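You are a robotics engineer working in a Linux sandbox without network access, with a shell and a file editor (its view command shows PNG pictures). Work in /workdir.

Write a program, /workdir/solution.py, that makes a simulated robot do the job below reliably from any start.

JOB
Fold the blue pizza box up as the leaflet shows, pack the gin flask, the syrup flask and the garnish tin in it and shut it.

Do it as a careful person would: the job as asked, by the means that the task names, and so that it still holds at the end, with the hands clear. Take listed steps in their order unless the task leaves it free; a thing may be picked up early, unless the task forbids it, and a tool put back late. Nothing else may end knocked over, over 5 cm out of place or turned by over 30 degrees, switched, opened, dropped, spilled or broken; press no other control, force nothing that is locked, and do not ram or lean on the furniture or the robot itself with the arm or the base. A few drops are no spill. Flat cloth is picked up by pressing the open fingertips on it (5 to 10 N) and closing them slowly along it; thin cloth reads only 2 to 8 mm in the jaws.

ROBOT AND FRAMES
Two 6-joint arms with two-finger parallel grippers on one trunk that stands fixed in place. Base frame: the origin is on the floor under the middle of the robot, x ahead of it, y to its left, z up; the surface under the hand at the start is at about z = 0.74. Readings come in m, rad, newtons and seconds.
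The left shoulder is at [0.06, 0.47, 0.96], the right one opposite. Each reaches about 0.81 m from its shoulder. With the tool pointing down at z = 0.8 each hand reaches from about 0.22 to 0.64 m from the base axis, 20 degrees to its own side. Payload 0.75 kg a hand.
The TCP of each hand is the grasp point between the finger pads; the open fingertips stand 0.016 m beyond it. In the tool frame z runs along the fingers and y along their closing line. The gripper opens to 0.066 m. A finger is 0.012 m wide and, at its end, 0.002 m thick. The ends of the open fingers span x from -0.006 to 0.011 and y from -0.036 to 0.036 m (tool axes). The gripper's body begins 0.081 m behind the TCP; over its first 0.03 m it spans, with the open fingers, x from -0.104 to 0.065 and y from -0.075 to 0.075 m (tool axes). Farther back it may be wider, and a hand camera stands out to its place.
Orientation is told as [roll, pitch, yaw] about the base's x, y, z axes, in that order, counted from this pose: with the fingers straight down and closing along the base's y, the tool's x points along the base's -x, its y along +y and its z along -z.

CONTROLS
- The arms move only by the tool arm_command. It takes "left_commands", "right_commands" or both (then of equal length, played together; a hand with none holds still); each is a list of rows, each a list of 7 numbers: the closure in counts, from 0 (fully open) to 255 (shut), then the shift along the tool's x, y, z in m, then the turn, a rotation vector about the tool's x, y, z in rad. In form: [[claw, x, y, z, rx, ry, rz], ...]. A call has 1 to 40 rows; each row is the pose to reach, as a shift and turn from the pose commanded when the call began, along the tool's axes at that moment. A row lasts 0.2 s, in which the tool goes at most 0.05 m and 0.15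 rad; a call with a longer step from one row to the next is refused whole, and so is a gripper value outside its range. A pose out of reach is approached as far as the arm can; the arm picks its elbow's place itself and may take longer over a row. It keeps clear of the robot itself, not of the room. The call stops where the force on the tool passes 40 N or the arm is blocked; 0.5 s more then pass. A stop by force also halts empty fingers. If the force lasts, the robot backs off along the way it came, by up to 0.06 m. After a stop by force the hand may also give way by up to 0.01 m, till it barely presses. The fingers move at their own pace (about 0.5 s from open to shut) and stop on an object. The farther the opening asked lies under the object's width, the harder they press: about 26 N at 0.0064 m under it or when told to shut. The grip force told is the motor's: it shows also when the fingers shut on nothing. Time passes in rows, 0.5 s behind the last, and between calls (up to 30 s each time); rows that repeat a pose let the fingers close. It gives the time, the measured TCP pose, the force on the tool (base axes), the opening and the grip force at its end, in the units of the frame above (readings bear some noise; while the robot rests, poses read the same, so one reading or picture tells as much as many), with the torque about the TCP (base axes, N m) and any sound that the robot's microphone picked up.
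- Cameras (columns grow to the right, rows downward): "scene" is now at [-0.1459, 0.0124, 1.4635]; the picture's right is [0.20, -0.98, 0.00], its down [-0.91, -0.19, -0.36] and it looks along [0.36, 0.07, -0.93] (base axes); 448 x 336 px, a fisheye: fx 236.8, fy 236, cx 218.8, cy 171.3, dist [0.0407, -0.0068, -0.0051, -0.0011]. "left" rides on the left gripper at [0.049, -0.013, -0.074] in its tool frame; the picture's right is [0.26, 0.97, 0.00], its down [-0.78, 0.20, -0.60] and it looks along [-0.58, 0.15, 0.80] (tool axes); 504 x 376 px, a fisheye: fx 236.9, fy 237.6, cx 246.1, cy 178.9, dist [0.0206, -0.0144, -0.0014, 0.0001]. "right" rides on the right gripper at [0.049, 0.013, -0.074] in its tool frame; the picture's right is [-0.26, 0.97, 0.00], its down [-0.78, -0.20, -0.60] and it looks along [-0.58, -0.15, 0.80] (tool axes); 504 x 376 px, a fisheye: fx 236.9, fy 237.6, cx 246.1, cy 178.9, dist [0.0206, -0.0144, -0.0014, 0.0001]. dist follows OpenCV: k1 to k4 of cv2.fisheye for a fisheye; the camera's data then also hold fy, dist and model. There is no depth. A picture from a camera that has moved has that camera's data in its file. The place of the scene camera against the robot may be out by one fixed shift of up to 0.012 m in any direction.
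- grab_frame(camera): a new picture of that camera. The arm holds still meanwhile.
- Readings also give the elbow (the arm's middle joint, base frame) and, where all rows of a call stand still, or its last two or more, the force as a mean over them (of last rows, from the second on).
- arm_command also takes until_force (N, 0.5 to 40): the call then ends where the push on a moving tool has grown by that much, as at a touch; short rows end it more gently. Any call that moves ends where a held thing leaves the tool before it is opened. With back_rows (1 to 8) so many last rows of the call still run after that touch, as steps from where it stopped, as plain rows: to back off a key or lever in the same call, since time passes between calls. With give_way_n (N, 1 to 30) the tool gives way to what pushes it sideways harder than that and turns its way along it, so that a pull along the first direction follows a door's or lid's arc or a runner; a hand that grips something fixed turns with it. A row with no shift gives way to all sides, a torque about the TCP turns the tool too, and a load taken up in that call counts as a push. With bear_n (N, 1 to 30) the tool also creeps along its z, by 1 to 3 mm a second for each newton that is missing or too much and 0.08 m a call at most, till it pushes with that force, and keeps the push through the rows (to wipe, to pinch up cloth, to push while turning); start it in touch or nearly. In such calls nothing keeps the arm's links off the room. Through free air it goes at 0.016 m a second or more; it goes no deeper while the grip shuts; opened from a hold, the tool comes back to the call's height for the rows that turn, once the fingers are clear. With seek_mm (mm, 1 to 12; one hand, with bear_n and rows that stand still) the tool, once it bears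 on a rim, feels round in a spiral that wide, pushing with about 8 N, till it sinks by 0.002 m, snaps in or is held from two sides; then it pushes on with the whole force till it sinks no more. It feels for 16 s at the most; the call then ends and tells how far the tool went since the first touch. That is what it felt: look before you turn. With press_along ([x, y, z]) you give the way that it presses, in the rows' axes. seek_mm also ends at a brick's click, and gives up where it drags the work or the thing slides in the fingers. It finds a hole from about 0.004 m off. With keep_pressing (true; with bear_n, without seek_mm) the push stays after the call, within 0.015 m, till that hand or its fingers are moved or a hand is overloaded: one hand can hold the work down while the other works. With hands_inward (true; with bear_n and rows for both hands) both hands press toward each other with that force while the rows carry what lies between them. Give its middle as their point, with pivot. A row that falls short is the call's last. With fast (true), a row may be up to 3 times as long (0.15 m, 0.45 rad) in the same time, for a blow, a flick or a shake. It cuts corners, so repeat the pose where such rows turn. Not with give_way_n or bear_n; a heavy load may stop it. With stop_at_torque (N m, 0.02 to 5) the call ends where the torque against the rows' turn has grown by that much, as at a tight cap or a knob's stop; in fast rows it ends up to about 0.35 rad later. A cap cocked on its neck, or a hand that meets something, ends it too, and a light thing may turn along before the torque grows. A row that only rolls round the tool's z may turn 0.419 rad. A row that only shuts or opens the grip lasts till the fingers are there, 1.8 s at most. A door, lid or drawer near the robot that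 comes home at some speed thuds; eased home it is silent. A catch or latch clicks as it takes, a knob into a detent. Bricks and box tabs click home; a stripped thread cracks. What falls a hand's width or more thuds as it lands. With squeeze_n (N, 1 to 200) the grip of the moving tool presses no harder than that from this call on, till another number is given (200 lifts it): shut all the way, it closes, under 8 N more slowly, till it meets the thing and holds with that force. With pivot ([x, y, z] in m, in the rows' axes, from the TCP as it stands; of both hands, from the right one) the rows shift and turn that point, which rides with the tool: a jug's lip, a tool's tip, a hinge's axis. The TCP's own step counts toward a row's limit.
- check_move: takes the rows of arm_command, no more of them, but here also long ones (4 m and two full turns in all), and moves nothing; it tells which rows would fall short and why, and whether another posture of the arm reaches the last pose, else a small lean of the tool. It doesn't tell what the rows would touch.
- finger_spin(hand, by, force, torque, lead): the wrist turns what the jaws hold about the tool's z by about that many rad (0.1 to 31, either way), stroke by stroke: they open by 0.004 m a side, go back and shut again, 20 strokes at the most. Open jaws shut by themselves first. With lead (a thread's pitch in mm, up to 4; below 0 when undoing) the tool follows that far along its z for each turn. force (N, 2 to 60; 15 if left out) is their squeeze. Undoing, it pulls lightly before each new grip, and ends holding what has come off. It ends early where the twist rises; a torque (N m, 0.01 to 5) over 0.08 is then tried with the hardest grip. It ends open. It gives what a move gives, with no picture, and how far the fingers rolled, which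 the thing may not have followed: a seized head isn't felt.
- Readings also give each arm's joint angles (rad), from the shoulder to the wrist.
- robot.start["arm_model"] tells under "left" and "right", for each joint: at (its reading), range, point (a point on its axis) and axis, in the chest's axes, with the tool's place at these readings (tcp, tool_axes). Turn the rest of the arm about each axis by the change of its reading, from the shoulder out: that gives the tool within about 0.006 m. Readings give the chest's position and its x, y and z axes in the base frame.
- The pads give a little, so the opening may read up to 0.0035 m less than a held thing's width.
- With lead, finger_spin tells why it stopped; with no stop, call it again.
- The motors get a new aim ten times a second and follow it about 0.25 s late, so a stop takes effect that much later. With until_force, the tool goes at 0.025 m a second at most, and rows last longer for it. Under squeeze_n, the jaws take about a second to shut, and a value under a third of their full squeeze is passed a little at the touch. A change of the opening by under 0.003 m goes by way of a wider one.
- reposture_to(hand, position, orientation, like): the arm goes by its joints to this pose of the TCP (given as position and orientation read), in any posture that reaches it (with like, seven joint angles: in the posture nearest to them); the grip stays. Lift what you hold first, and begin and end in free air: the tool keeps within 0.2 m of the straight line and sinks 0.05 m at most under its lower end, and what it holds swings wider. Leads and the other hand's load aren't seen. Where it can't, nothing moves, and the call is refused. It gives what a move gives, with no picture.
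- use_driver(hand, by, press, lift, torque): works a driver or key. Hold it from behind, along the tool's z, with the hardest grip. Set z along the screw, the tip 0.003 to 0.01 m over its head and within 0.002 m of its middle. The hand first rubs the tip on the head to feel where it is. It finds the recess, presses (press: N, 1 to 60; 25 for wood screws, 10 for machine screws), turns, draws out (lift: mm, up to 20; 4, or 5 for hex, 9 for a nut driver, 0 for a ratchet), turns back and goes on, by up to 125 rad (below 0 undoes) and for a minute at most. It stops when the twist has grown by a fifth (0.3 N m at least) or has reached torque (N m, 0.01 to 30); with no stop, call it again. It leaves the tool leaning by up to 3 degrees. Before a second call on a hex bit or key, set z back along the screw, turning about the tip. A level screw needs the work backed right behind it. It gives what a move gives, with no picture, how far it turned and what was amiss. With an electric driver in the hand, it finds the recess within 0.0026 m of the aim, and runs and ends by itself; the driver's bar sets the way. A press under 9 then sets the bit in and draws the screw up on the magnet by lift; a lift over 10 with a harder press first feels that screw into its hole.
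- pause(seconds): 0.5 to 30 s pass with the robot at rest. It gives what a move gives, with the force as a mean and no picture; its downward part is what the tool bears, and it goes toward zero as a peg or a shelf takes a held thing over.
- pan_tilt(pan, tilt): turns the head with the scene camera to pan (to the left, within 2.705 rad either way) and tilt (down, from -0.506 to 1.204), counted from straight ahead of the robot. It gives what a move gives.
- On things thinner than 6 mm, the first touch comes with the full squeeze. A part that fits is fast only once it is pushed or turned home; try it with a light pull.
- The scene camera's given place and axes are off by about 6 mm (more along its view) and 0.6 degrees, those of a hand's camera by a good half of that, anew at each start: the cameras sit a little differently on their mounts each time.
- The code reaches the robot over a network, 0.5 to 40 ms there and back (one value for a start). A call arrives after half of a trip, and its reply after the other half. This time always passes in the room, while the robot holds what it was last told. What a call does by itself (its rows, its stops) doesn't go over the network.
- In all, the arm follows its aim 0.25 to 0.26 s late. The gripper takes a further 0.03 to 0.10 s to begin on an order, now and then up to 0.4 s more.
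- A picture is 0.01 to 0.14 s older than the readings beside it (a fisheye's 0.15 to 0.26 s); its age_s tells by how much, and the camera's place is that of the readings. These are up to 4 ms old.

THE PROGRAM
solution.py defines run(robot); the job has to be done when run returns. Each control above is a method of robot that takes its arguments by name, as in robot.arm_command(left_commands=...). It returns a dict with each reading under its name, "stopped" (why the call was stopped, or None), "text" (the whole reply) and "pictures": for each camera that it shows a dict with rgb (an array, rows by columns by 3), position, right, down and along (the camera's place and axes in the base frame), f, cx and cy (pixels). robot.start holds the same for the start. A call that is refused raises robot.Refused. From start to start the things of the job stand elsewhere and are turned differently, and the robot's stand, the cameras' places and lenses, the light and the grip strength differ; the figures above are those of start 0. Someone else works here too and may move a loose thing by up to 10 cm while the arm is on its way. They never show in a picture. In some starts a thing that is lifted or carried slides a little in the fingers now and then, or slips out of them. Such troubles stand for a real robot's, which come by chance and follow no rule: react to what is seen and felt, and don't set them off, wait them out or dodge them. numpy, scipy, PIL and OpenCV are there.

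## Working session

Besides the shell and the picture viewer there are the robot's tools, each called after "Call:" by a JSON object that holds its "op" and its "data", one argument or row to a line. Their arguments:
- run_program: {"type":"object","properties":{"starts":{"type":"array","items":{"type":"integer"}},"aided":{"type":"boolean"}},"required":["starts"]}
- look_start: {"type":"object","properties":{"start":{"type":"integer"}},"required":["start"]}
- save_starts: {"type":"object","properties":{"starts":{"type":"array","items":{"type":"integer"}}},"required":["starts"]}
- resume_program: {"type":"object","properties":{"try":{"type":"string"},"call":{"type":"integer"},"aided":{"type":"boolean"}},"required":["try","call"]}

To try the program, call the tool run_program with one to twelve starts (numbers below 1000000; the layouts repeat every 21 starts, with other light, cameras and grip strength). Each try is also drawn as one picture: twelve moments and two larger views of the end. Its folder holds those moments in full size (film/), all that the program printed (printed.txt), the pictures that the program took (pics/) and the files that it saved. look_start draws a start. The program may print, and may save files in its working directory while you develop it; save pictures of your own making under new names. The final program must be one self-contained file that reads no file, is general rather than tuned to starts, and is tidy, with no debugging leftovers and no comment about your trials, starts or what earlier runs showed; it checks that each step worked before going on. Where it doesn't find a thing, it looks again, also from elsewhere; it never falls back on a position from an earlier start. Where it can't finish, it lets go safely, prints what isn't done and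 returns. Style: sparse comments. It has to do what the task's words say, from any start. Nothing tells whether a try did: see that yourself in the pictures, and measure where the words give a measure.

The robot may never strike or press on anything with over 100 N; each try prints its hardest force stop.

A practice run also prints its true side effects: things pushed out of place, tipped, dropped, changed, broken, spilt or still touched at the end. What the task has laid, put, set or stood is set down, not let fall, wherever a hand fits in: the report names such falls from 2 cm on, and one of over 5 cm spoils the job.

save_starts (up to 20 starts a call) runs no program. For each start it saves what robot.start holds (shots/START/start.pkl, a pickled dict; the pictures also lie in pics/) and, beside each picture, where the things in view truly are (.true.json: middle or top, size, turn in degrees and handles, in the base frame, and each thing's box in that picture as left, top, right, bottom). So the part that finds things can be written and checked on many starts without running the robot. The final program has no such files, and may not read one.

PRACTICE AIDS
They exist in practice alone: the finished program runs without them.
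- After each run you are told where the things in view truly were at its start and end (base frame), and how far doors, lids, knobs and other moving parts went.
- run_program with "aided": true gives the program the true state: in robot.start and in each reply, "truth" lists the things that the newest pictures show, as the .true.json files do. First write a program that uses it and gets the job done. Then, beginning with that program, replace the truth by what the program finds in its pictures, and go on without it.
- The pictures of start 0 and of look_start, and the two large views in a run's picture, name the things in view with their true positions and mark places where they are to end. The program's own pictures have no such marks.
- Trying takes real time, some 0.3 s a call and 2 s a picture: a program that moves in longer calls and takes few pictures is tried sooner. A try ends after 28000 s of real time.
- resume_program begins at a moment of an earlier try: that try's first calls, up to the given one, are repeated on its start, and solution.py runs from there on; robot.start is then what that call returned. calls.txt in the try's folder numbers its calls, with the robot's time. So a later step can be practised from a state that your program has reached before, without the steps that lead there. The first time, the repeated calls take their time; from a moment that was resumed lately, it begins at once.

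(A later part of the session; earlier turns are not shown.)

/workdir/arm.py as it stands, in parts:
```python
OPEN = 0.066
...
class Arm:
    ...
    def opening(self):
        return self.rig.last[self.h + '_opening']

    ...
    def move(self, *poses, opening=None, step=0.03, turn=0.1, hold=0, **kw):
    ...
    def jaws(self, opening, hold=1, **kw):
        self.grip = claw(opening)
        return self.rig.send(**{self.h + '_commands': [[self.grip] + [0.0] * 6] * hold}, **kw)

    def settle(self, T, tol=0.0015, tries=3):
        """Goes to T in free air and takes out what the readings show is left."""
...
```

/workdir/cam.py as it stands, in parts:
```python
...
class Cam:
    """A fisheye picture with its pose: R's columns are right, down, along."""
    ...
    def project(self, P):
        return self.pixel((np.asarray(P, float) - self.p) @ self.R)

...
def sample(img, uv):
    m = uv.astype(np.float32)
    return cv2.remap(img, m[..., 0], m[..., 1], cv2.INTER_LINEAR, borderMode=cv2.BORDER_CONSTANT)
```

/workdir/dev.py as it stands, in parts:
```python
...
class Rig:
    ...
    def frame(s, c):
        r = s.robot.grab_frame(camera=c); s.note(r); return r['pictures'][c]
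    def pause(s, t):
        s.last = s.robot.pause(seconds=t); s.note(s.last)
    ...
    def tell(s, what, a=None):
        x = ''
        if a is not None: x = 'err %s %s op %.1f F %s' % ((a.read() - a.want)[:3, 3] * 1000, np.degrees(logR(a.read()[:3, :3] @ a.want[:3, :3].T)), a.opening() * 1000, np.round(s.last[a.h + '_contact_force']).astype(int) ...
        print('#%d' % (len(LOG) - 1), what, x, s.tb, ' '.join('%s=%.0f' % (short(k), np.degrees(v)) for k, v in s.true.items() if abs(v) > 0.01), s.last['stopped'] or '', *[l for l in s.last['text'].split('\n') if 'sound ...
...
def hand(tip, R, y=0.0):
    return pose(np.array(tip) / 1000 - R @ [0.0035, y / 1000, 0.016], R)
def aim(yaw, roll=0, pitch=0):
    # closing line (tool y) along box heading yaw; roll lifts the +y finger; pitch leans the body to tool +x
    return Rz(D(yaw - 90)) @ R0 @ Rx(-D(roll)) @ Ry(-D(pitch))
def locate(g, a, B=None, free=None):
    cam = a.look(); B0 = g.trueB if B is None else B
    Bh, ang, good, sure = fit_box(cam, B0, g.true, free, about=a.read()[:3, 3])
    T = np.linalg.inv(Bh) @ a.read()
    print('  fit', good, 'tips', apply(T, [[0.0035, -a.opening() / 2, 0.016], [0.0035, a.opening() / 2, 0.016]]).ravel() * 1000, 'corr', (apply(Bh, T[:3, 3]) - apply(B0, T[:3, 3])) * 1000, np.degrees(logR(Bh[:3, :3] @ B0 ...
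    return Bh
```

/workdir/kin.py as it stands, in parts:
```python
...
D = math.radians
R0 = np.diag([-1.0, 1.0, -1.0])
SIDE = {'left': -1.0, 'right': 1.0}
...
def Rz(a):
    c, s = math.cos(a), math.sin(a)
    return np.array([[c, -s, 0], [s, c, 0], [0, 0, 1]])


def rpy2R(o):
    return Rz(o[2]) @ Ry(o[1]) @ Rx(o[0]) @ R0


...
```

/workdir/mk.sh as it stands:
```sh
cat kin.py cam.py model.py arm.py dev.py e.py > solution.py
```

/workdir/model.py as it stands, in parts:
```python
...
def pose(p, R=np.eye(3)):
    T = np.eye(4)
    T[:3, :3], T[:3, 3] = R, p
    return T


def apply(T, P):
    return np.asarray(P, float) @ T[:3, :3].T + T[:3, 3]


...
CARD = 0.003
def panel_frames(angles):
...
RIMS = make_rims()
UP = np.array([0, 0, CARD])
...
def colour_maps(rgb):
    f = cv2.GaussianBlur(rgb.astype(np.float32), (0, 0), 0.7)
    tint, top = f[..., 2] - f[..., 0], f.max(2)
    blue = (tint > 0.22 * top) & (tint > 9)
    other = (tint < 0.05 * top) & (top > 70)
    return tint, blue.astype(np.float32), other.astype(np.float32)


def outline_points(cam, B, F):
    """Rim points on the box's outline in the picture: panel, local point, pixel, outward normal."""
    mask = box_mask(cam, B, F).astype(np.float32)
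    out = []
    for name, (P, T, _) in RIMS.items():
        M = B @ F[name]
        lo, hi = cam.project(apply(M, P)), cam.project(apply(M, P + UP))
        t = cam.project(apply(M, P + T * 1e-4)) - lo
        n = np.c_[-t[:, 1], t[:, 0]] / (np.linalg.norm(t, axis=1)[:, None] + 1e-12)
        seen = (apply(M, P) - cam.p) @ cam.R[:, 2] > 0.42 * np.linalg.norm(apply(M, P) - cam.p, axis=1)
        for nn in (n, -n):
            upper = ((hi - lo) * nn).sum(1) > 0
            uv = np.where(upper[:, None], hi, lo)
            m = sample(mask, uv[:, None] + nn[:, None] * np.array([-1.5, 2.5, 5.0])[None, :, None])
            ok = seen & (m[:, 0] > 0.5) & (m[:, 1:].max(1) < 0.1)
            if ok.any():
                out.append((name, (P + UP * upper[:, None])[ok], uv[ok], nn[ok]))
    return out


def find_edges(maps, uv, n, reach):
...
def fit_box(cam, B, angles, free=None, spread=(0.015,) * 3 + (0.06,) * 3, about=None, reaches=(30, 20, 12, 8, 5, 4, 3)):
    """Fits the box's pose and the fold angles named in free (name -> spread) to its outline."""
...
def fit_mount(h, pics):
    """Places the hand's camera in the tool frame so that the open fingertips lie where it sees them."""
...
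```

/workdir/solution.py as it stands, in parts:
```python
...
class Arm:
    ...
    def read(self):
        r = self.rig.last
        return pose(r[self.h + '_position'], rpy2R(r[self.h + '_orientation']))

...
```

```bash
cd /workdir && cat > e.py <<'EOF'
def main(g):
    a = g.right
    g.left.move(pose([0.26, 0.25, 1.0], R0))
    B = g.trueB
    I = 78
    H = lambda x, z, roll, w=33: B @ hand([x, 0, z], aim(180, -roll), w)
    a.move(H(I, 70, -5))
    a.settle(H(I, 25, -5))
    B = locate(g, a)
    a.move(H(I, -5, -5), step=0.01); g.tell('down', a)
    locate(g, a, B)
    a.move(H(I, -6, -3.5), step=0.01); g.tell('down', a)
    locate(g, a, B)
    a.jaws(0, hold=2, squeeze_n=4); g.tell('squeeze', a)
    locate(g, a, B)
    w = a.opening() * 500
    for roll in (15, 30, 45):
        a.move(H(I, -7, roll, w), turn=0.09); g.tell('roll %d' % roll, a)
    locate(g, a, B); g.frame('scene')
    a.jaws(OPEN, hold=2); g.tell('open', a)
    a.move(H(I - 5, 60, 45)); g.tell('off', a)
    for k in range(2): g.pause(5); g.tell('wait')
    a.move(H(I - 5, 60, 0)); locate(g, a, B)
EOF
sh mk.sh
```

```text
(no output)
```

Call:
{"op": "run_program", "data": {
  "starts": [3],
  "aided": true
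}}

```text
start 3: the program ran to its end; ended at 37 s after 24 calls; force stops 0; side effects: none; picture: runs/011_start3/film.png
truly, at the start (base frame, m): blue pizza box middle [0.352, -0.12, 0.741], turned 174.0 degrees; gin flask middle [0.299, 0.174, 0.751], turned 25.0 degrees; blue pizza box inside top [0.352, -0.122, 0.743], turned 174.0 degrees; syrup flask middle [0.469, 0.218, 0.751], turned -167.0 degrees; garnish tin middle [0.309, 0.311, 0.752], turned 52.0 degrees; blue pizza box front wall middle [0.365, 0.002, 0.741], turned to -0.0 degrees (shut 90.0, open 0.0); blue pizza box right side middle [0.236, -0.108, 0.741], turned to 0.0 degrees (shut 90.0, open 0.0); blue pizza box left side middle [0.469, -0.132, 0.741], turned to 0.0 degrees (shut 90.0, open 0.0); blue pizza box wall top middle [0.368, 0.03, 0.741], turned to -0.0 degrees (shut 90.0, open 0.0); blue pizza box back wall middle [0.34, -0.242, 0.741], turned to -0.0 degrees (shut 90.0, open 0.0); blue pizza box right front ear middle [0.248, 0.014, 0.741], turned to -0.0 degrees (shut 90.0, open 0.0); blue pizza box inner wall middle [0.371, 0.059, 0.741], turned to 0.0 degrees (shut 90.0, open 0.0); blue pizza box left front ear middle [0.481, -0.01, 0.741], turned to -0.0 degrees (shut 90.0, open 0.0); blue pizza box right back ear middle [0.223, -0.229, 0.741], turned to 0.0 degrees (shut 90.0, open 0.0); blue pizza box left back ear middle [0.456, -0.253, 0.741], turned to 0.0 degrees (shut 90.0, open 0.0); leaflet middle [0.643, -0.186, 0.873], turned -92.0 degrees
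truly, at the end (base frame, m): blue pizza box middle [0.335, -0.122, 0.741], turned 176.0 degrees; gin flask middle [0.299, 0.174, 0.751], turned 25.0 degrees; blue pizza box inside top [0.335, -0.123, 0.743], turned 176.0 degrees; syrup flask middle [0.469, 0.218, 0.751], turned -167.0 degrees; garnish tin middle [0.309, 0.311, 0.752], turned 52.0 degrees; blue pizza box left side middle [0.452, -0.13, 0.742], turned to 0.0 degrees (shut 90.0, open 0.0); blue pizza box left front ear middle [0.46, -0.008, 0.742], turned to 0.2 degrees (shut 90.0, open 0.0); blue pizza box left back ear middle [0.443, -0.252, 0.742], turned to 0.1 degrees (shut 90.0, open 0.0); leaflet middle [0.643, -0.186, 0.873], turned -92.0 degrees; blue pizza box front wall middle [0.344, 0.0, 0.742], turned to 0.1 degrees (shut 90.0, open 0.0); blue pizza box back wall middle [0.326, -0.244, 0.741], turned to -0.0 degrees (shut 90.0, open 0.0); blue pizza box wall top middle [0.346, 0.029, 0.742], turned to -0.0 degrees (shut 90.0, open 0.0); blue pizza box inner wall middle [0.348, 0.057, 0.742], turned to -0.0 degrees (shut 90.0, open 0.0); blue pizza box right side middle [0.218, -0.113, 0.742], turned to -0.0 degrees (shut 90.0, open 0.0); blue pizza box left lid wing middle [0.424, -0.372, 0.742], turned to 0.0 degrees (shut 90.0, open 0.0); blue pizza box right front ear middle [0.227, 0.009, 0.742], turned to 0.1 degrees (shut 90.0, open 0.0)
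truly, parts that move: blue pizza box front wall turns from 90 (shut) to 0 (open) degrees: -0 at the start, -0 to 0.1 on the way, 0.1 at the end; blue pizza box right side turns from 90 (shut) to 0 (open) degrees: 0 at the start, 0 to 0 on the way, -0 at the end; blue pizza box left side turns from 90 (shut) to 0 (open) degrees: 0 at the start, 0 to 0.6 on the way, 0 at the end; blue pizza box wall top turns from 90 (shut) to 0 (open) degrees: -0 at the start, -0 to -0 on the way, -0 at the end; blue pizza box back wall turns from 90 (shut) to 0 (open) degrees: -0 at the start, -0 to -0 on the way, -0 at the end; blue pizza box right front ear turns from 90 (shut) to 0 (open) degrees: -0 at the start, -0 to 0.1 on the way, 0.1 at the end; blue pizza box inner wall turns from 90 (shut) to 0 (open) degrees: 0 at the start, 0 to 0 on the way, -0 at the end; blue pizza box left front ear turns from 90 (shut) to 0 (open) degrees: -0 at the start, -0 to 0.2 on the way, 0.2 at the end
  fit 86 tips [142.5  -4.1  16.6  76.8  -2.8  22.1] corr [1.3 3.2 1.9] [0.7 0.3 1.5]
#8 down err [2.2 1.  9. ] [ 0.3 -0.5 -0.4] op 64.5 F [-22 -18  14] ([0.352, -0.12, 0.741], -6.0, 0)  
  fit 84 tips [145.4   1.2   0.9  81.1   1.2   6. ] corr [-0.1  0.2 -2.4] [ 0.3 -0.1 -0.3]
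#10 down err [1.3 1.2 8.4] [ 0.3 -0.6 -0.4] op 65.4 F [13  9  2] ([0.352, -0.12, 0.741], -6.0, 0)  
  fit 82 tips [146.2   1.8   0.3  81.    2.2   4.3] corr [-1.6 -0.4 -1.9] [ 0.2 -0.5  0. ]
#12 squeeze err [1.3 3.7 8.7] [ 0.5 -1.2  0.1] op 40.2 F [4 1 1] ([0.343, -0.121, 0.741], -5.0, 0) s+=1 
  fit 75 tips [141.6   3.3   2.7 101.4   3.8   4.3] corr [-9.3  1.1 -2.8] [ 0.5 -0.   0.8]
#14 roll 15 err [2.  3.5 5.7] [ 0.4 -0.4  0.4] op 17.4 F [12 11 -5] ([0.335, -0.121, 0.741], -4.0, 0)  
#15 roll 30 err [-1.2  2.4  2.5] [0.4 0.3 0.4] op 0.0 F [10 12 -8] ([0.337, -0.121, 0.741], -4.0, 0)  
#16 roll 45 err [-0.7  3.   2.4] [0.1 0.2 0.5] op 0.0 F [2 2 3] ([0.337, -0.121, 0.741], -4.0, 0)  
  fit 24 tips [96.8  3.1 19.  96.8  3.1 19. ] corr [-5.5  0.8 -9.4] [-1.5  0.7  0.9]
#19 open err [ 7.8  3.8 16.4] [ 0.2 -1.6  0.6] op 63.9 F [ 3 -4  8] ([0.336, -0.121, 0.741], -4.0, 0)  
#20 off err [-0.4  0.7  2.7] [-0.2  0.4  0.5] op 66.0 F [ 0  1 -7] ([0.335, -0.122, 0.741], -4.0, 0)  
#21 wait  ([0.335, -0.122, 0.741], -4.0, 0)  
#22 wait  ([0.335, -0.122, 0.741], -4.0, 0)  
  fit 88 tips [158.5  -0.5  69.   92.6   0.6  66.3] corr [-17.8   2.7  -4.6] [0.5 1.8 1.7]
```

```bash
cd /workdir && cat > e.py <<'EOF'
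def main(g):
    a = g.right
    g.left.move(pose([0.26, 0.25, 1.0], R0))
    B = g.trueB
    I = 79
    H = lambda x, z, roll, w=33: B @ hand([x, 0, z], aim(0, roll), -w)
    a.move(H(I, 70, -5))
    a.settle(H(I, 18, -5))
    B = locate(g, a, g.trueB)
    a.move(H(I, -5, -5), step=0.01); g.tell('down', a)
    locate(g, a, B)
    seq = [(-5, 62), (-5, 61), (-4, 60), (-3, 59), (-2, 58), (-1, 57), (0, 56), (2, 55.5), (5, 55), (10, 54.5), (15, 54)]
    a.move(*[H(I + (66 - o) / 2, -6, r, o / 2) for r, o in seq], opening=[o / 1000 for r, o in seq]); g.tell('roll', a)
    print(g.last['right_grasp_force'])
    locate(g, a, B)
    g.frame('scene')
    a.move(H(I + 6, -6, 22, 27), opening=0.0, squeeze_n=6); g.tell('roll', a)
    locate(g, a, B)
    a.jaws(OPEN, hold=2); g.tell('open', a)
    a.move(H(I - 5, 60, 15)); g.tell('off', a)
    g.pause(3); g.tell('wait')
EOF
sh mk.sh
```

```text
(no output)
```

Call:
{"op": "run_program", "data": {
  "starts": [3],
  "aided": true
}}

```text
start 3: the program ran to its end; ended at 20 s after 15 calls; force stops 0; side effects: none; picture: runs/012_start3/film.png
truly, at the start (base frame, m): blue pizza box middle [0.352, -0.12, 0.741], turned 174.0 degrees; gin flask middle [0.299, 0.174, 0.751], turned 25.0 degrees; blue pizza box inside top [0.352, -0.122, 0.743], turned 174.0 degrees; syrup flask middle [0.469, 0.218, 0.751], turned -167.0 degrees; garnish tin middle [0.309, 0.311, 0.752], turned 52.0 degrees; blue pizza box front wall middle [0.365, 0.002, 0.741], turned to -0.0 degrees (shut 90.0, open 0.0); blue pizza box right side middle [0.236, -0.108, 0.741], turned to 0.0 degrees (shut 90.0, open 0.0); blue pizza box left side middle [0.469, -0.132, 0.741], turned to 0.0 degrees (shut 90.0, open 0.0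); blue pizza box wall top middle [0.368, 0.03, 0.741], turned to -0.0 degrees (shut 90.0, open 0.0); blue pizza box back wall middle [0.34, -0.242, 0.741], turned to -0.0 degrees (shut 90.0, open 0.0); blue pizza box right front ear middle [0.248, 0.014, 0.741], turned to -0.0 degrees (shut 90.0, open 0.0); blue pizza box inner wall middle [0.371, 0.059, 0.741], turned to 0.0 degrees (shut 90.0, open 0.0); blue pizza box left front ear middle [0.481, -0.01, 0.741], turned to -0.0 degrees (shut 90.0, open 0.0); blue pizza box right back ear middle [0.223, -0.229, 0.741], turned to 0.0 degrees (shut 90.0, open 0.0); blue pizza box left back ear middle [0.456, -0.253, 0.741], turned to 0.0 degrees (shut 90.0, open 0.0); leaflet middle [0.643, -0.186, 0.873], turned -92.0 degrees
truly, at the end (base frame, m): blue pizza box middle [0.351, -0.116, 0.742], turned 174.0 degrees; gin flask middle [0.299, 0.174, 0.751], turned 25.0 degrees; blue pizza box inside top [0.351, -0.118, 0.743], turned 174.0 degrees; syrup flask middle [0.469, 0.218, 0.751], turned -167.0 degrees; garnish tin middle [0.309, 0.311, 0.752], turned 52.0 degrees; blue pizza box left side middle [0.468, -0.127, 0.742], turned to 0.1 degrees (shut 90.0, open 0.0); blue pizza box left back ear middle [0.456, -0.248, 0.742], turned to 0.1 degrees (shut 90.0, open 0.0); blue pizza box left front ear middle [0.48, -0.005, 0.742], turned to 0.0 degrees (shut 90.0, open 0.0); blue pizza box back wall middle [0.34, -0.238, 0.742], turned to 0.0 degrees (shut 90.0, open 0.0); blue pizza box front wall middle [0.363, 0.006, 0.742], turned to -0.0 degrees (shut 90.0, open 0.0); leaflet middle [0.643, -0.186, 0.873], turned -92.0 degrees; blue pizza box wall top middle [0.366, 0.035, 0.742], turned to -0.0 degrees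 (shut 90.0, open 0.0); blue pizza box inner wall middle [0.369, 0.063, 0.742], turned to -0.0 degrees (shut 90.0, open 0.0); blue pizza box right side middle [0.235, -0.105, 0.742], turned to -0.0 degrees (shut 90.0, open 0.0); blue pizza box left lid wing middle [0.435, -0.368, 0.742], turned to 0.0 degrees (shut 90.0, open 0.0); blue pizza box right back ear middle [0.223, -0.226, 0.742], turned to 0.2 degrees (shut 90.0, open 0.0)
truly, parts that move: blue pizza box front wall turns from 90 (shut) to 0 (open) degrees: -0 at the start, -0 to -0 on the way, -0 at the end; blue pizza box right side turns from 90 (shut) to 0 (open) degrees: 0 at the start, 0 to 0 on the way, -0 at the end; blue pizza box left side turns from 90 (shut) to 0 (open) degrees: 0 at the start, 0 to 0.1 on the way, 0.1 at the end; blue pizza box wall top turns from 90 (shut) to 0 (open) degrees: -0 at the start, -0 to -0 on the way, -0 at the end; blue pizza box back wall turns from 90 (shut) to 0 (open) degrees: -0 at the start, -0 to -0 on the way, 0 at the end; blue pizza box right front ear turns from 90 (shut) to 0 (open) degrees: -0 at the start, -0 to -0 on the way, -0 at the end; blue pizza box inner wall turns from 90 (shut) to 0 (open) degrees: 0 at the start, 0 to 0 on the way, -0 at the end; blue pizza box left front ear turns from 90 (shut) to 0 (open) degrees: -0 at the start, -0 to -0 on the way, 0 at the end
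  fit 192 tips [ 80.3   0.4  17.2 146.   -1.3  11.3] corr [0.1 0.6 0.9] [ 0.6 -0.6  1.3]
#6 down err [ 1.5 -0.3  9.5] [-0.3 -0.3 -0.4] op 64.8 F [-5 -5 17] ([0.352, -0.12, 0.741], -6.0, 0)  
  fit 183 tips [ 81.7   1.3   5.4 146.3   0.7   0.7] corr [-0.3 -1.1 -1.5] [0.2 0.4 0.1]
#8 roll err [2.3 3.5 9.2] [ 0.6 -0.5  0.3] op 54.3 F [10  8 -1] ([0.355, -0.117, 0.741], -6.0, 0)  
0.0
  fit 158 tips [ 85.7   1.7   3.5 138.5   1.2  16.3] corr [1.  2.5 0.2] [-0.4 -1.7  0.5]
#11 roll err [0.3 4.6 6.7] [ 0.8 -0.5  0.3] op 39.6 F [ 9 10 -6] ([0.36, -0.115, 0.741], -6.0, 0)  
  fit 106 tips [ 88.9  -0.3   2.6 125.5  -0.6  17.7] corr [3.4 5.1 0.8] [-0.2 -0.   0.4]
#13 open err [ 4.1  3.7 11.5] [ 0.8 -1.2  0.3] op 65.1 F [ 1 -3  4] ([0.354, -0.115, 0.741], -6.0, 0)  
#14 off err [0.8 3.4 3.3] [ 0.4 -0.4  0.1] op 65.4 F [ 0  1 -8] ([0.351, -0.116, 0.742], -6.0, 0)  
#15 wait  ([0.351, -0.116, 0.742], -6.0, 0)
```

```bash
cd /workdir && python3 -c "import mujoco" 2>&1 | tail -1; cat > e.py <<'EOF'
def main(g):
    a, l = g.right, g.left
    B = g.trueB
    a.move(pose([0.42, -0.27, 0.97], R0))
    L = lambda z: B @ hand([-45, 15, z], aim(180, 0, 0) if 0 else aim(180, 0, -38))
    l.move(L(80)); l.move(L(10)); l.move(L(-10), step=0.01); g.tell('hold', l)
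    B = g.trueB
    H = lambda x, z, roll=-20: B @ hand([x, -40, z], aim(0, roll), 33)
    a.move(H(152, 70))
    a.settle(H(152, 18))
    B = locate(g, a, g.trueB)
    a.move(H(149, -2), step=0.01); g.tell('down', a)
    a.move(H(132, -1), step=0.005); g.tell('in', a)
    locate(g, a, B)
    for th in (10, 20, 30, 45):
        a.move(H(91.5 + 41 * math.cos(D(th)), 1.5 + 46 * math.sin(D(th))), step=0.005); g.tell('arc %d' % th, a)
    locate(g, a, B)
    for x in (115, 105, 93, 83, 73):
        a.move(H(x, 30), step=0.01); g.tell('push %d' % x, a)
        a.move(H(148, 12), step=0.02); g.tell('back')
    g.pause(5); g.tell('wait')
    g.frame('right'); g.frame('left')
EOF
sh mk.sh
```

```text
(no output)
```

Call:
{"op": "run_program", "data": {
  "starts": [3],
  "aided": true
}}

```text
start 3: the program ran to its end; ended at 41 s after 31 calls; force stops 0; side effects: kit is still touched; picture: runs/013_start3/film.png
truly, at the start (base frame, m): blue pizza box middle [0.352, -0.12, 0.741], turned 174.0 degrees; gin flask middle [0.299, 0.174, 0.751], turned 25.0 degrees; blue pizza box inside top [0.352, -0.122, 0.743], turned 174.0 degrees; syrup flask middle [0.469, 0.218, 0.751], turned -167.0 degrees; garnish tin middle [0.309, 0.311, 0.752], turned 52.0 degrees; blue pizza box front wall middle [0.365, 0.002, 0.741], turned to -0.0 degrees (shut 90.0, open 0.0); blue pizza box right side middle [0.236, -0.108, 0.741], turned to 0.0 degrees (shut 90.0, open 0.0); blue pizza box left side middle [0.469, -0.132, 0.741], turned to 0.0 degrees (shut 90.0, open 0.0); blue pizza box wall top middle [0.368, 0.03, 0.741], turned to -0.0 degrees (shut 90.0, open 0.0); blue pizza box back wall middle [0.34, -0.242, 0.741], turned to -0.0 degrees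 (shut 90.0, open 0.0); blue pizza box right front ear middle [0.248, 0.014, 0.741], turned to -0.0 degrees (shut 90.0, open 0.0); blue pizza box inner wall middle [0.371, 0.059, 0.741], turned to 0.0 degrees (shut 90.0, open 0.0); blue pizza box left front ear middle [0.481, -0.01, 0.741], turned to -0.0 degrees (shut 90.0, open 0.0); blue pizza box right back ear middle [0.223, -0.229, 0.741], turned to 0.0 degrees (shut 90.0, open 0.0); blue pizza box left back ear middle [0.456, -0.253, 0.741], turned to 0.0 degrees (shut 90.0, open 0.0); leaflet middle [0.643, -0.186, 0.873], turned -92.0 degrees
truly, at the end (base frame, m): blue pizza box middle [0.357, -0.131, 0.741], turned 174.0 degrees; gin flask middle [0.299, 0.174, 0.751], turned 25.0 degrees; blue pizza box inside top [0.356, -0.133, 0.743], turned 174.0 degrees; garnish tin middle [0.309, 0.311, 0.752], turned 52.0 degrees; blue pizza box left side middle [0.473, -0.143, 0.742], turned to 0.0 degrees (shut 90.0, open 0.0); blue pizza box right side middle [0.24, -0.119, 0.742], turned to 0.1 degrees (shut 90.0, open 0.0); blue pizza box left back ear middle [0.461, -0.264, 0.742], turned to 0.1 degrees (shut 90.0, open 0.0); blue pizza box front wall middle [0.369, -0.009, 0.742], turned to 0.0 degrees (shut 90.0, open 0.0); blue pizza box right front ear middle [0.252, 0.002, 0.742], turned to 0.0 degrees (shut 90.0, open 0.0); blue pizza box wall top middle [0.372, 0.019, 0.742], turned to -0.0 degrees (shut 90.0, open 0.0); blue pizza box back wall middle [0.344, -0.253, 0.741], turned to 0.0 degrees (shut 90.0, open 0.0); blue pizza box inner wall middle [0.375, 0.048, 0.742], turned to -0.0 degrees (shut 90.0, open 0.0); leaflet middle [0.643, -0.186, 0.873], turned -92.0 degrees; blue pizza box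 right back ear middle [0.228, -0.241, 0.742], turned to 0.0 degrees (shut 90.0, open 0.0); blue pizza box left front ear middle [0.485, -0.021, 0.742], turned to 0.0 degrees (shut 90.0, open 0.0); blue pizza box left lid wing middle [0.439, -0.383, 0.742], turned to 0.0 degrees (shut 90.0, open 0.0)
truly, parts that move: blue pizza box front wall turns from 90 (shut) to 0 (open) degrees: -0 at the start, -0 to -0 on the way, 0 at the end; blue pizza box right side turns from 90 (shut) to 0 (open) degrees: 0 at the start, 0 to 0.1 on the way, 0.1 at the end; blue pizza box left side turns from 90 (shut) to 0 (open) degrees: 0 at the start, 0 to 0 on the way, 0 at the end; blue pizza box wall top turns from 90 (shut) to 0 (open) degrees: -0 at the start, -0 to -0 on the way, -0 at the end; blue pizza box back wall turns from 90 (shut) to 0 (open) degrees: -0 at the start, -0 to -0 on the way, 0 at the end; blue pizza box right front ear turns from 90 (shut) to 0 (open) degrees: -0 at the start, -0 to -0 on the way, 0 at the end; blue pizza box inner wall turns from 90 (shut) to 0 (open) degrees: 0 at the start, 0 to 0 on the way, -0 at the end; blue pizza box left front ear turns from 90 (shut) to 0 (open) degrees: -0 at the start, -0 to -0 on the way, 0 at the end
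#4 hold err [ 5.3 -6.8 19.4] [-1.5 -1.1  0.3] op 66.0 F [-8 16 21] ([0.355, -0.128, 0.741], -6.0, 0)  
  fit 194 tips [ 87.8 -37.2  39.1 149.6 -39.5  16. ] corr [1.6 0.6 2.6] [ 1.3 -0.7  1.4]
#11 down err [2.  0.9 1.8] [ 0.1  0.  -0. ] op 66.0 F [4 3 4] ([0.356, -0.13, 0.741], -6.0, 0)  
#12 in err [2.7 1.  2.4] [ 0.3 -0.1 -0. ] op 66.0 F [19 10 -6] ([0.356, -0.13, 0.741], -6.0, 0)  
  fit 178 tips [ 78.  -38.7  26.5 140.2 -38.5   4.4] corr [-5.2  0.5 -2.9] [-0.3  0.4  0. ]
#14 arc 10 err [-1.2  0.3 -0.4] [-0.1  0.7 -0.3] op 66.0 F [12  8 -7] ([0.356, -0.13, 0.741], -6.0, 0)  
#15 arc 20 err [-0.5  1.   0.5] [-0.   0.4 -0.3] op 66.0 F [18 11 -7] ([0.356, -0.13, 0.741], -6.0, 0)  
#16 arc 30 err [0.3 0.2 0.9] [ 0.1  0.3 -0.3] op 66.0 F [17 10 -6] ([0.356, -0.13, 0.741], -6.0, 0)  
#17 arc 45 err [ 0.5 -0.6  1.2] [-0.   0.3 -0.3] op 66.0 F [16  9 -7] ([0.356, -0.13, 0.741], -6.0, 0)  
  fit 180 tips [ 60.8 -40.9  58.8 122.7 -41.3  36.1] corr [-1.6  0.7 -0.9] [-0.   0.2  0.1]
#19 push 115 err [ 1.3 -0.2  2. ] [ 0.1  0.3 -0.3] op 66.0 F [18 12 -6] ([0.356, -0.13, 0.741], -6.0, 0)  
#20 back  ([0.356, -0.131, 0.741], -6.0, 0)  
#21 push 105 err [1.3 0.5 2.6] [ 0.2 -0.  -0.1] op 66.0 F [17 10 -5] ([0.356, -0.131, 0.741], -6.0, 0)  
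#22 back  ([0.356, -0.131, 0.741], -6.0, 0)  
#23 push 93 err [1.3 0.3 1.8] [ 0.1 -0.4 -0.2] op 66.0 F [15 10 -5] ([0.356, -0.131, 0.741], -6.0, 0)  
#24 back  ([0.356, -0.131, 0.741], -6.0, 0)  
#25 push 83 err [2.4 0.5 3.1] [-0.  -0.3 -0.1] op 66.0 F [16 10 -5] ([0.356, -0.131, 0.741], -6.0, 0)  
#26 back  ([0.357, -0.131, 0.741], -6.0, 0)  
#27 push 73 err [2.4 0.7 3.5] [ 0.2 -0.1 -0.4] op 66.0 F [15  9 -4] ([0.357, -0.131, 0.741], -6.0, 0)  
#28 back  ([0.357, -0.131, 0.741], -6.0, 0)  
#29 wait  ([0.357, -0.131, 0.741], -6.0, 0)
```

```bash
cd /workdir && cat > ov.py <<'EOF'
# usage: ov.py run cam idx... : overlays of the model fit
import sys
src=open('solution.py').read() if 0 else ''.join(open(f).read() for f in ('kin.py','cam.py','model.py'))
exec(src)
import pickle
np.set_printoptions(suppress=True, linewidth=200, precision=1)
L=pickle.load(open(f'runs/{sys.argv[1]}/log.pkl','rb')); h=sys.argv[2]
M,n=fit_mount(h,[L[0]['r']['pictures'][h]]); ims=[]
for i in map(int,sys.argv[3:]):
    e=L[i]; l=e['last']; T=pose(l[h+'_position'],rpy2R(l[h+'_orientation'])); c=Cam(e['r']['pictures'][h]); C=T@M; c.p,c.R=C[:3,3],C[:3,:3]
    B,ang,good,_=fit_box(c,e['trueB'],e['true'],about=T[:3,3]); F=panel_frames(ang); maps=colour_maps(c.rgb)
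    K=2; im=cv2.resize(c.rgb[...,::-1],None,fx=K,fy=K,interpolation=cv2.INTER_CUBIC); res=[]
    for name,P,uv,n in outline_points(c,B,F):
        U,ok=find_edges(maps,uv,n,3); d=((U-uv)*n).sum(1)
        if ok.any(): res.append('%s:%d:%.1f'%(name,ok.sum(),np.median(d[ok])))
        for u,o in zip(uv,ok): cv2.circle(im,tuple(np.round((u+.5)*K-.5).astype(int)),1,(0,255,0) if o else (0,0,255),-1)
    print(i,good,' '.join(res)); ims.append(im)
while len(ims)>1 and len(ims)%2: ims.append(ims[0]*0)
cv2.imwrite('v/a.png',ims[0] if len(ims)==1 else np.vstack([np.hstack(ims[i:i+2]) for i in range(0,len(ims),2)]))
EOF
ls runs/013_start3/pics; python3 ov.py 013_start3 right 10 13
```

```text
000_left.json
000_left.png
000_right.json
000_right.png
000_scene.json
000_scene.png
012_right.json
012_right.png
016_right.json
016_right.png
021_right.json
021_right.png
037_right.json
037_right.png
038_left.json
038_left.png
10 194 lid:8:0.2 flap:52:-0.0 flap:2:0.9 ('side', 1):26:-0.0 ('wing', 1):42:0.7 ('ear', 1, -1):16:-0.7 ('side', -1):30:0.0 ('wing', -1):19:-0.0 ('wing', -1):2:0.6 ('ear', -1, 1):3:-0.2 ('ear', -1, -1):5:-0.1
13 180 lid:8:0.2 flap:52:-0.0 flap:2:0.9 ('side', 1):20:0.1 ('wing', 1):42:0.9 ('ear', 1, -1):16:-0.6 ('side', -1):32:-0.0 ('wing', -1):16:-0.0 ('wing', -1):2:0.5 ('ear', -1, -1):5:-0.1
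```

View /workdir/v/a.png

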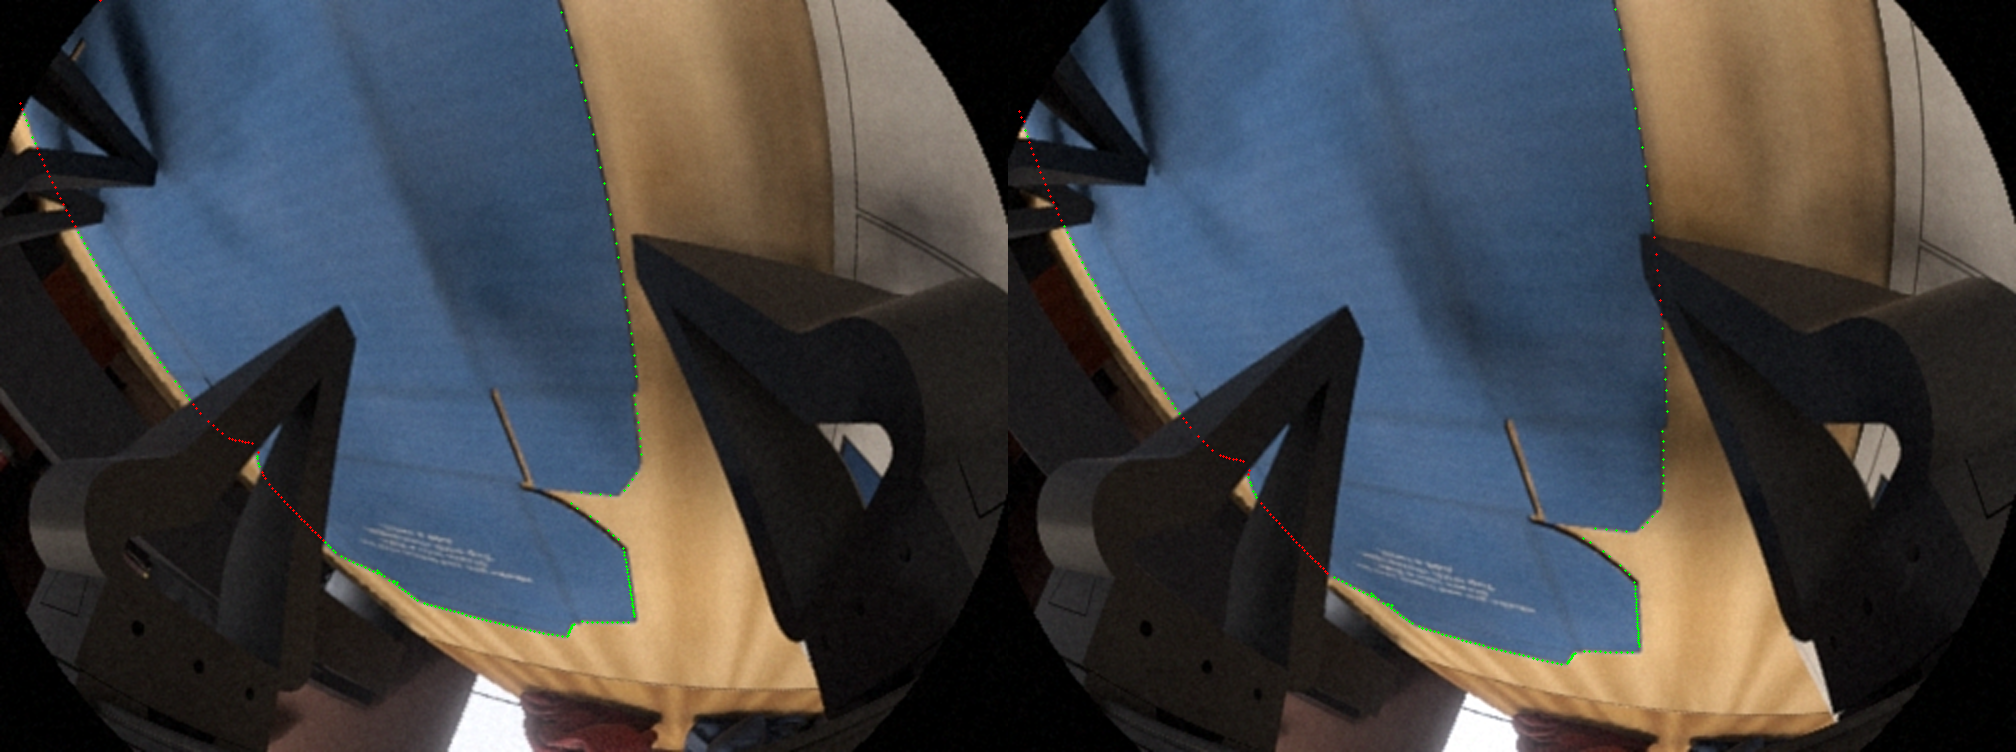

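```bash
cd /workdir && sed -i 's/H(149, -2)/H(149, -7)/; s/H(132, -1)/H(130, -5)/; s/1.5 + 46/-1.5 + 46/' e.py && sed -i "s/g.tell('down', a)/g.tell('down', a); locate(g, a, B)/" e.py && sh mk.sh
```

```text
(no output)
```

Call:
{"op": "run_program", "data": {
  "starts": [3],
  "aided": true
}}

```text
start 3: the program ran to its end; ended at 42 s after 32 calls; force stops 0; side effects: kit is still touched; picture: runs/014_start3/film.png
truly, at the start (base frame, m): blue pizza box middle [0.352, -0.12, 0.741], turned 174.0 degrees; gin flask middle [0.299, 0.174, 0.751], turned 25.0 degrees; blue pizza box inside top [0.352, -0.122, 0.743], turned 174.0 degrees; syrup flask middle [0.469, 0.218, 0.751], turned -167.0 degrees; garnish tin middle [0.309, 0.311, 0.752], turned 52.0 degrees; blue pizza box front wall middle [0.365, 0.002, 0.741], turned to -0.0 degrees (shut 90.0, open 0.0); blue pizza box right side middle [0.236, -0.108, 0.741], turned to 0.0 degrees (shut 90.0, open 0.0); blue pizza box left side middle [0.469, -0.132, 0.741], turned to 0.0 degrees (shut 90.0, open 0.0); blue pizza box wall top middle [0.368, 0.03, 0.741], turned to -0.0 degrees (shut 90.0, open 0.0); blue pizza box back wall middle [0.34, -0.242, 0.741], turned to -0.0 degrees (shut 90.0, open 0.0); blue pizza box right front ear middle [0.248, 0.014, 0.741], turned to -0.0 degrees (shut 90.0, open 0.0); blue pizza box inner wall middle [0.371, 0.059, 0.741], turned to 0.0 degrees (shut 90.0, open 0.0); blue pizza box left front ear middle [0.481, -0.01, 0.741], turned to -0.0 degrees (shut 90.0, open 0.0); blue pizza box right back ear middle [0.223, -0.229, 0.741], turned to 0.0 degrees (shut 90.0, open 0.0); blue pizza box left back ear middle [0.456, -0.253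, 0.741], turned to 0.0 degrees (shut 90.0, open 0.0); leaflet middle [0.643, -0.186, 0.873], turned -92.0 degrees
truly, at the end (base frame, m): blue pizza box middle [0.355, -0.133, 0.741], turned 173.0 degrees; gin flask middle [0.299, 0.174, 0.751], turned 25.0 degrees; blue pizza box inside top [0.354, -0.134, 0.743], turned 173.0 degrees; garnish tin middle [0.309, 0.311, 0.752], turned 52.0 degrees; blue pizza box left side middle [0.471, -0.146, 0.742], turned to 0.9 degrees (shut 90.0, open 0.0); blue pizza box right side middle [0.238, -0.119, 0.742], turned to 0.1 degrees (shut 90.0, open 0.0); blue pizza box left back ear middle [0.457, -0.267, 0.742], turned to 0.1 degrees (shut 90.0, open 0.0); blue pizza box front wall middle [0.369, -0.011, 0.742], turned to 0.0 degrees (shut 90.0, open 0.0); blue pizza box right front ear middle [0.252, 0.002, 0.742], turned to 0.0 degrees (shut 90.0, open 0.0); blue pizza box wall top middle [0.372, 0.017, 0.742], turned to -0.0 degrees (shut 90.0, open 0.0); blue pizza box inner wall middle [0.375, 0.046, 0.742], turned to -0.0 degrees (shut 90.0, open 0.0); blue pizza box back wall middle [0.341, -0.254, 0.741], turned to 0.0 degrees (shut 90.0, open 0.0); leaflet middle [0.643, -0.186, 0.873], turned -92.0 degrees; blue pizza box right back ear middle [0.225, -0.24, 0.742], turned to 0.0 degrees (shut 90.0, open 0.0); blue pizza box left front ear middle [0.485, -0.024, 0.742], turned to 0.0 degrees (shut 90.0, open 0.0); blue pizza box left lid wing middle [0.434, -0.386, 0.742], turned to -0.0 degrees (shut 90.0, open 0.0)
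truly, parts that move: blue pizza box front wall turns from 90 (shut) to 0 (open) degrees: -0 at the start, -0 to -0 on the way, 0 at the end; blue pizza box right side turns from 90 (shut) to 0 (open) degrees: 0 at the start, 0 to 0.1 on the way, 0.1 at the end; blue pizza box left side turns from 90 (shut) to 0 (open) degrees: 0 at the start, 0 to 3 on the way, 0.9 at the end; blue pizza box wall top turns from 90 (shut) to 0 (open) degrees: -0 at the start, -0 to -0 on the way, -0 at the end; blue pizza box back wall turns from 90 (shut) to 0 (open) degrees: -0 at the start, -0 to -0 on the way, 0 at the end; blue pizza box right front ear turns from 90 (shut) to 0 (open) degrees: -0 at the start, -0 to -0 on the way, 0 at the end; blue pizza box inner wall turns from 90 (shut) to 0 (open) degrees: 0 at the start, 0 to 0 on the way, -0 at the end; blue pizza box left front ear turns from 90 (shut) to 0 (open) degrees: -0 at the start, -0 to -0 on the way, 0 at the end
#4 hold err [ 4.8 -7.1 19.4] [-1.6 -1.2  0.2] op 66.0 F [-8 16 21] ([0.356, -0.129, 0.741], -6.0, 0)  
  fit 196 tips [ 87.9 -38.7  37.8 149.6 -40.5  14.5] corr [2.2 1.7 4.6] [ 1.4 -0.7  1.6]
#11 down err [0.3 1.  3.3] [ 0.2 -0.  -0.2] op 66.0 F [-1 -1  5] ([0.356, -0.13, 0.741], -6.0, 0)  
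  fit 195 tips [ 90.1 -36.7  26.2 152.2 -36.7   3.7] corr [-2.9 -1.7 -7.4] [-0.   0.1 -0.1]
#13 in err [ 7.8 -2.4  4.1] [ 0.4 -1.1 -0.5] op 66.0 F [26 10 -7] ([0.355, -0.131, 0.741], -6.0, 0) s+=3 
  fit 182 tips [ 80.1 -38.6  24.8 142.5 -38.    3.4] corr [-4.2 -2.7 -3.9] [-0.4  0.  -0.6]
#15 arc 10 err [0.9 2.1 2.1] [ 0.4 -0.2 -0. ] op 66.0 F [ 0 -1 -8] ([0.354, -0.132, 0.741], -7.0, 0) s+=1 
#16 arc 20 err [-0.9  0.6  1.6] [0.1 0.2 0.1] op 66.0 F [18 11 -8] ([0.354, -0.132, 0.741], -7.0, 0) s+=1 
#17 arc 30 err [-0.3  1.1  1.3] [0.1 0.2 0.1] op 66.0 F [18 10 -6] ([0.354, -0.132, 0.741], -7.0, 0) s+=1 
#18 arc 45 err [-0.3 -0.1  2.2] [0.  0.2 0.1] op 66.0 F [18 11 -6] ([0.354, -0.132, 0.741], -7.0, 0) s+=1 
  fit 174 tips [ 62.9 -37.1  58.2 124.9 -35.9  35.5] corr [-5.  -3.1 -2.5] [-0.2  0.2 -0.9]
#20 push 115 err [ 0.3 -0.1  2. ] [ 0.2  0.2 -0.2] op 66.0 F [18 11 -6] ([0.354, -0.132, 0.741], -7.0, 0) s+=1 
#21 back  ([0.354, -0.132, 0.741], -7.0, 0) s+=1 
#22 push 105 err [0.  1.6 2.6] [ 0.2 -0.   0. ] op 66.0 F [17 12 -5] ([0.354, -0.132, 0.741], -7.0, 0) s+=1 
#23 back  ([0.354, -0.132, 0.741], -7.0, 0) s+=1 
#24 push 93 err [0.1 1.1 2.4] [ 0.2 -0.1  0.2] op 66.0 F [16 10 -6] ([0.354, -0.132, 0.741], -7.0, 0) s+=1 
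#25 back  ([0.354, -0.132, 0.741], -7.0, 0) s+=1 
#26 push 83 err [2.2 0.8 3.4] [ 0.3 -0.2 -0.1] op 66.0 F [15  9 -7] ([0.355, -0.132, 0.741], -7.0, 0) s+=1 
#27 back  ([0.355, -0.133, 0.741], -7.0, 0) s+=1 
#28 push 73 err [1.1 1.2 4.6] [ 0.6 -0.2  0.1] op 66.0 F [15  9 -4] ([0.355, -0.133, 0.741], -7.0, 0) s+=1 
#29 back  ([0.355, -0.133, 0.741], -7.0, 0) s+=1 
#30 wait  ([0.355, -0.133, 0.741], -7.0, 0) s+=1
```

```bash
cd /workdir && python3 - <<'EOF'
s=open('model.py').read()
s=s.replace("""            upper = ((hi - lo) * nn).sum(1) > 0
            uv = np.where(upper[:, None], hi, lo)
            m = sample(mask, uv[:, None] + nn[:, None] * np.array([-1.5, 2.5, 5.0])[None, :, None])
""","""            rim = np.where((((hi - lo) * nn).sum(1) > 0)[:, None], hi, lo)
            m = sample(mask, rim[:, None] + nn[:, None] * np.array([-1.5, 2.5, 5.0])[None, :, None])
""").replace("""                out.append((name, (P + UP * upper[:, None])[ok], uv[ok], nn[ok]))""","""                out.append((name, (P + UP * upper)[ok], (hi if upper else lo)[ok], nn[ok]))""").replace("""        seen = (apply""","""        upper = (cam.p - M[:3, 3]) @ M[:3, 2] > CARD / 2
        seen = (apply""")
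s=s.replace("""    other = (tint < 0.05 * top) & (top > 70)
    return tint, blue""","""    other = (tint < 0.05 * top) & (top > 70) | (tint < -6)
    return tint, blue""")
open('model.py','w').write(s)
EOF
cat > ba.py <<'EOF'
exec(open('kin.py').read()); exec(open('cam.py').read()); exec(open('model.py').read())
import pickle,collections
np.set_printoptions(suppress=True, linewidth=200, precision=1)
acc=collections.defaultdict(list); F=panel_frames({})
for run in ('005_start1','009_start3','009_start1','009_start0'):
    L=pickle.load(open(f'runs/{run}/log.pkl','rb'))
    t=[t for t in L[0]['r']['truth'] if t['name']=='blue pizza box'][0]
    B=pose([*t['centre'][:2],0.74],Rz(D(t['yaw']-180)))
    for h in SIDE:
        ps=[e['r']['pictures'][h] for e in L if h in e['r'].get('pictures',{})]
        M,n=fit_mount(h,ps[:6])
        for e in L[::1 if '005' in run else 3]:
            if e['what']!='pic' or e['cam']!=h: continue
            l=e['last']; T=pose(l[h+'_position'],rpy2R(l[h+'_orientation'])); c=Cam(e['r']['pictures'][h]); C=T@M; c.p,c.R=C[:3,3],C[:3,:3]
            Bh,_,good,_=fit_box(c,B,{},about=T[:3,3]); maps=colour_maps(c.rgb)
            for name,P,uv,n in outline_points(c,Bh,F):
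                U,ok=find_edges(maps,uv,n,4); d=((U-uv)*n).sum(1)
                R=RIMS[name]; i=np.linalg.norm(P[:,None,:2]-R[0][None,:,:2],axis=2).argmin(1); Tn=R[1][i]; N=np.cross(Tn,[0,0,1])
                sc=((c.project(apply(Bh,P+N*0.001))-uv)*n).sum(1)
                face=((c.p-apply(Bh,P))*(N@Bh[:3,:3].T)).sum(1)*np.sign(sc)>0
                for k in np.where(ok)[0]:
                    sx=np.sign(P[k,0]) or 1
                    acc[(name if isinstance(name,str) else name[:1]+name[2:],round(abs(Tn[k,0]),2),round(abs(Tn[k,1]),2))].append((d[k],abs(sc[k]),face[k],abs(P[k,0])*1000,P[k,1]*1000,sx))
for k,v in acc.items():
    v=np.array(v,float)
    if len(v)<30: continue
    s=''
    for m in (v[:,2]==0,v[:,2]==1,v[:,5]>0,v[:,5]<0):
        s+=' | n%d px %.2f mm %.2f'%(m.sum(),np.median(v[m,0]),np.median(v[m,0]/v[m,1])) if m.sum()>5 else ' | -'
    print(k,v[:,3:5].mean(0),s)
EOF
python3 ba.py
```

```text
('lid', np.float64(0.0), np.float64(1.0)) [  86.8 -302.5]  | n137 px -0.00 mm -0.02 | n7 px 0.99 mm 0.97 | n101 px -0.00 mm -0.02 | n43 px 0.21 mm 0.38
('lid', np.float64(1.0), np.float64(0.0)) [  81.8 -330.8]  | n89 px -0.17 mm -0.62 | - | n57 px -0.17 mm -0.60 | n32 px -0.18 mm -0.68
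('flap', np.float64(0.28), np.float64(0.96)) [  75.9 -351.7]  | n614 px -0.20 mm -0.58 | n17 px -0.39 mm -0.47 | n359 px -0.24 mm -0.75 | n272 px -0.18 mm -0.37
('flap', np.float64(1.0), np.float64(0.0)) [  34.3 -371.5]  | n1286 px -0.01 mm -0.03 | - | n678 px -0.02 mm -0.07 | n608 px 0.00 mm 0.01
(('side',), np.float64(0.0), np.float64(1.0)) [142.8  -5. ]  | n4700 px -0.03 mm -0.04 | n229 px -0.04 mm -0.03 | n3413 px -0.02 mm -0.04 | n1516 px -0.04 mm -0.05
(('wing',), np.float64(0.92), np.float64(0.38)) [ 107.7 -314.4]  | n773 px 0.02 mm 0.05 | - | n485 px 0.03 mm 0.08 | n288 px 0.00 mm 0.01
(('ear', -1), np.float64(0.0), np.float64(1.0)) [ 141.2 -112. ]  | n898 px -0.48 mm -0.96 | n41 px -0.42 mm -0.43 | n670 px -0.47 mm -1.03 | n269 px -0.49 mm -0.68
(('wing',), np.float64(0.0), np.float64(1.0)) [ 127.6 -250.6]  | n2207 px 0.35 mm 0.72 | n80 px 1.30 mm 1.37 | n1572 px 0.33 mm 0.73 | n715 px 0.47 mm 0.73
(('ear', -1), np.float64(0.45), np.float64(0.89)) [ 136.4 -140.7]  | n439 px -0.24 mm -0.49 | n8 px -0.72 mm -0.56 | n306 px -0.26 mm -0.57 | n141 px -0.17 mm -0.26
('inner', np.float64(0.04), np.float64(1.0)) [ 87.4 176.7]  | n614 px 0.12 mm 0.16 | n188 px 0.35 mm 0.30 | n454 px 0.16 mm 0.23 | n348 px 0.11 mm 0.13
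('inner', np.float64(1.0), np.float64(0.0)) [ 37.9 203.2]  | n1404 px 0.04 mm 0.06 | - | n699 px 0.06 mm 0.10 | n705 px 0.03 mm 0.03
(('wing',), np.float64(0.45), np.float64(0.89)) [ 124.  -189.9]  | n195 px -0.10 mm -0.14 | n124 px -0.08 mm -0.11 | n201 px -0.12 mm -0.19 | n118 px -0.04 mm -0.06
(('wing',), np.float64(0.54), np.float64(0.84)) [ 116.5 -176.5]  | n121 px -0.22 mm -0.31 | n103 px -0.25 mm -0.36 | n136 px -0.30 mm -0.42 | n88 px -0.08 mm -0.10
(('wing',), np.float64(0.66), np.float64(0.75)) [ 109.  -166.5]  | n93 px -0.14 mm -0.17 | n98 px -0.03 mm -0.04 | n117 px -0.14 mm -0.17 | n74 px -0.01 mm -0.01
(('ear', 1), np.float64(0.0), np.float64(1.0)) [141.2 111.5]  | n601 px -0.08 mm -0.12 | n35 px -0.46 mm -0.34 | n500 px -0.06 mm -0.11 | n136 px -0.41 mm -0.34
(('ear', 1), np.float64(0.43), np.float64(0.9)) [136.4 141.3]  | n293 px 0.05 mm 0.09 | - | n249 px 0.06 mm 0.11 | n44 px -0.21 mm -0.21
(('ear', 1), np.float64(1.0), np.float64(0.0)) [112.9 151.6]  | n686 px 0.10 mm 0.11 | n36 px 0.02 mm 0.02 | n484 px 0.11 mm 0.13 | n238 px 0.05 mm 0.05
(('ear', -1), np.float64(1.0), np.float64(0.0)) [ 115.1 -150.4]  | n759 px 0.36 mm 0.49 | n22 px 0.40 mm 0.39 | n519 px 0.29 mm 0.41 | n262 px 0.45 mm 0.55
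(('wing',), np.float64(0.82), np.float64(0.57)) [ 101.  -159.2]  | n19 px 0.18 mm 0.19 | n24 px 0.37 mm 0.32 | n26 px 0.26 mm 0.30 | n17 px 0.29 mm 0.26
```

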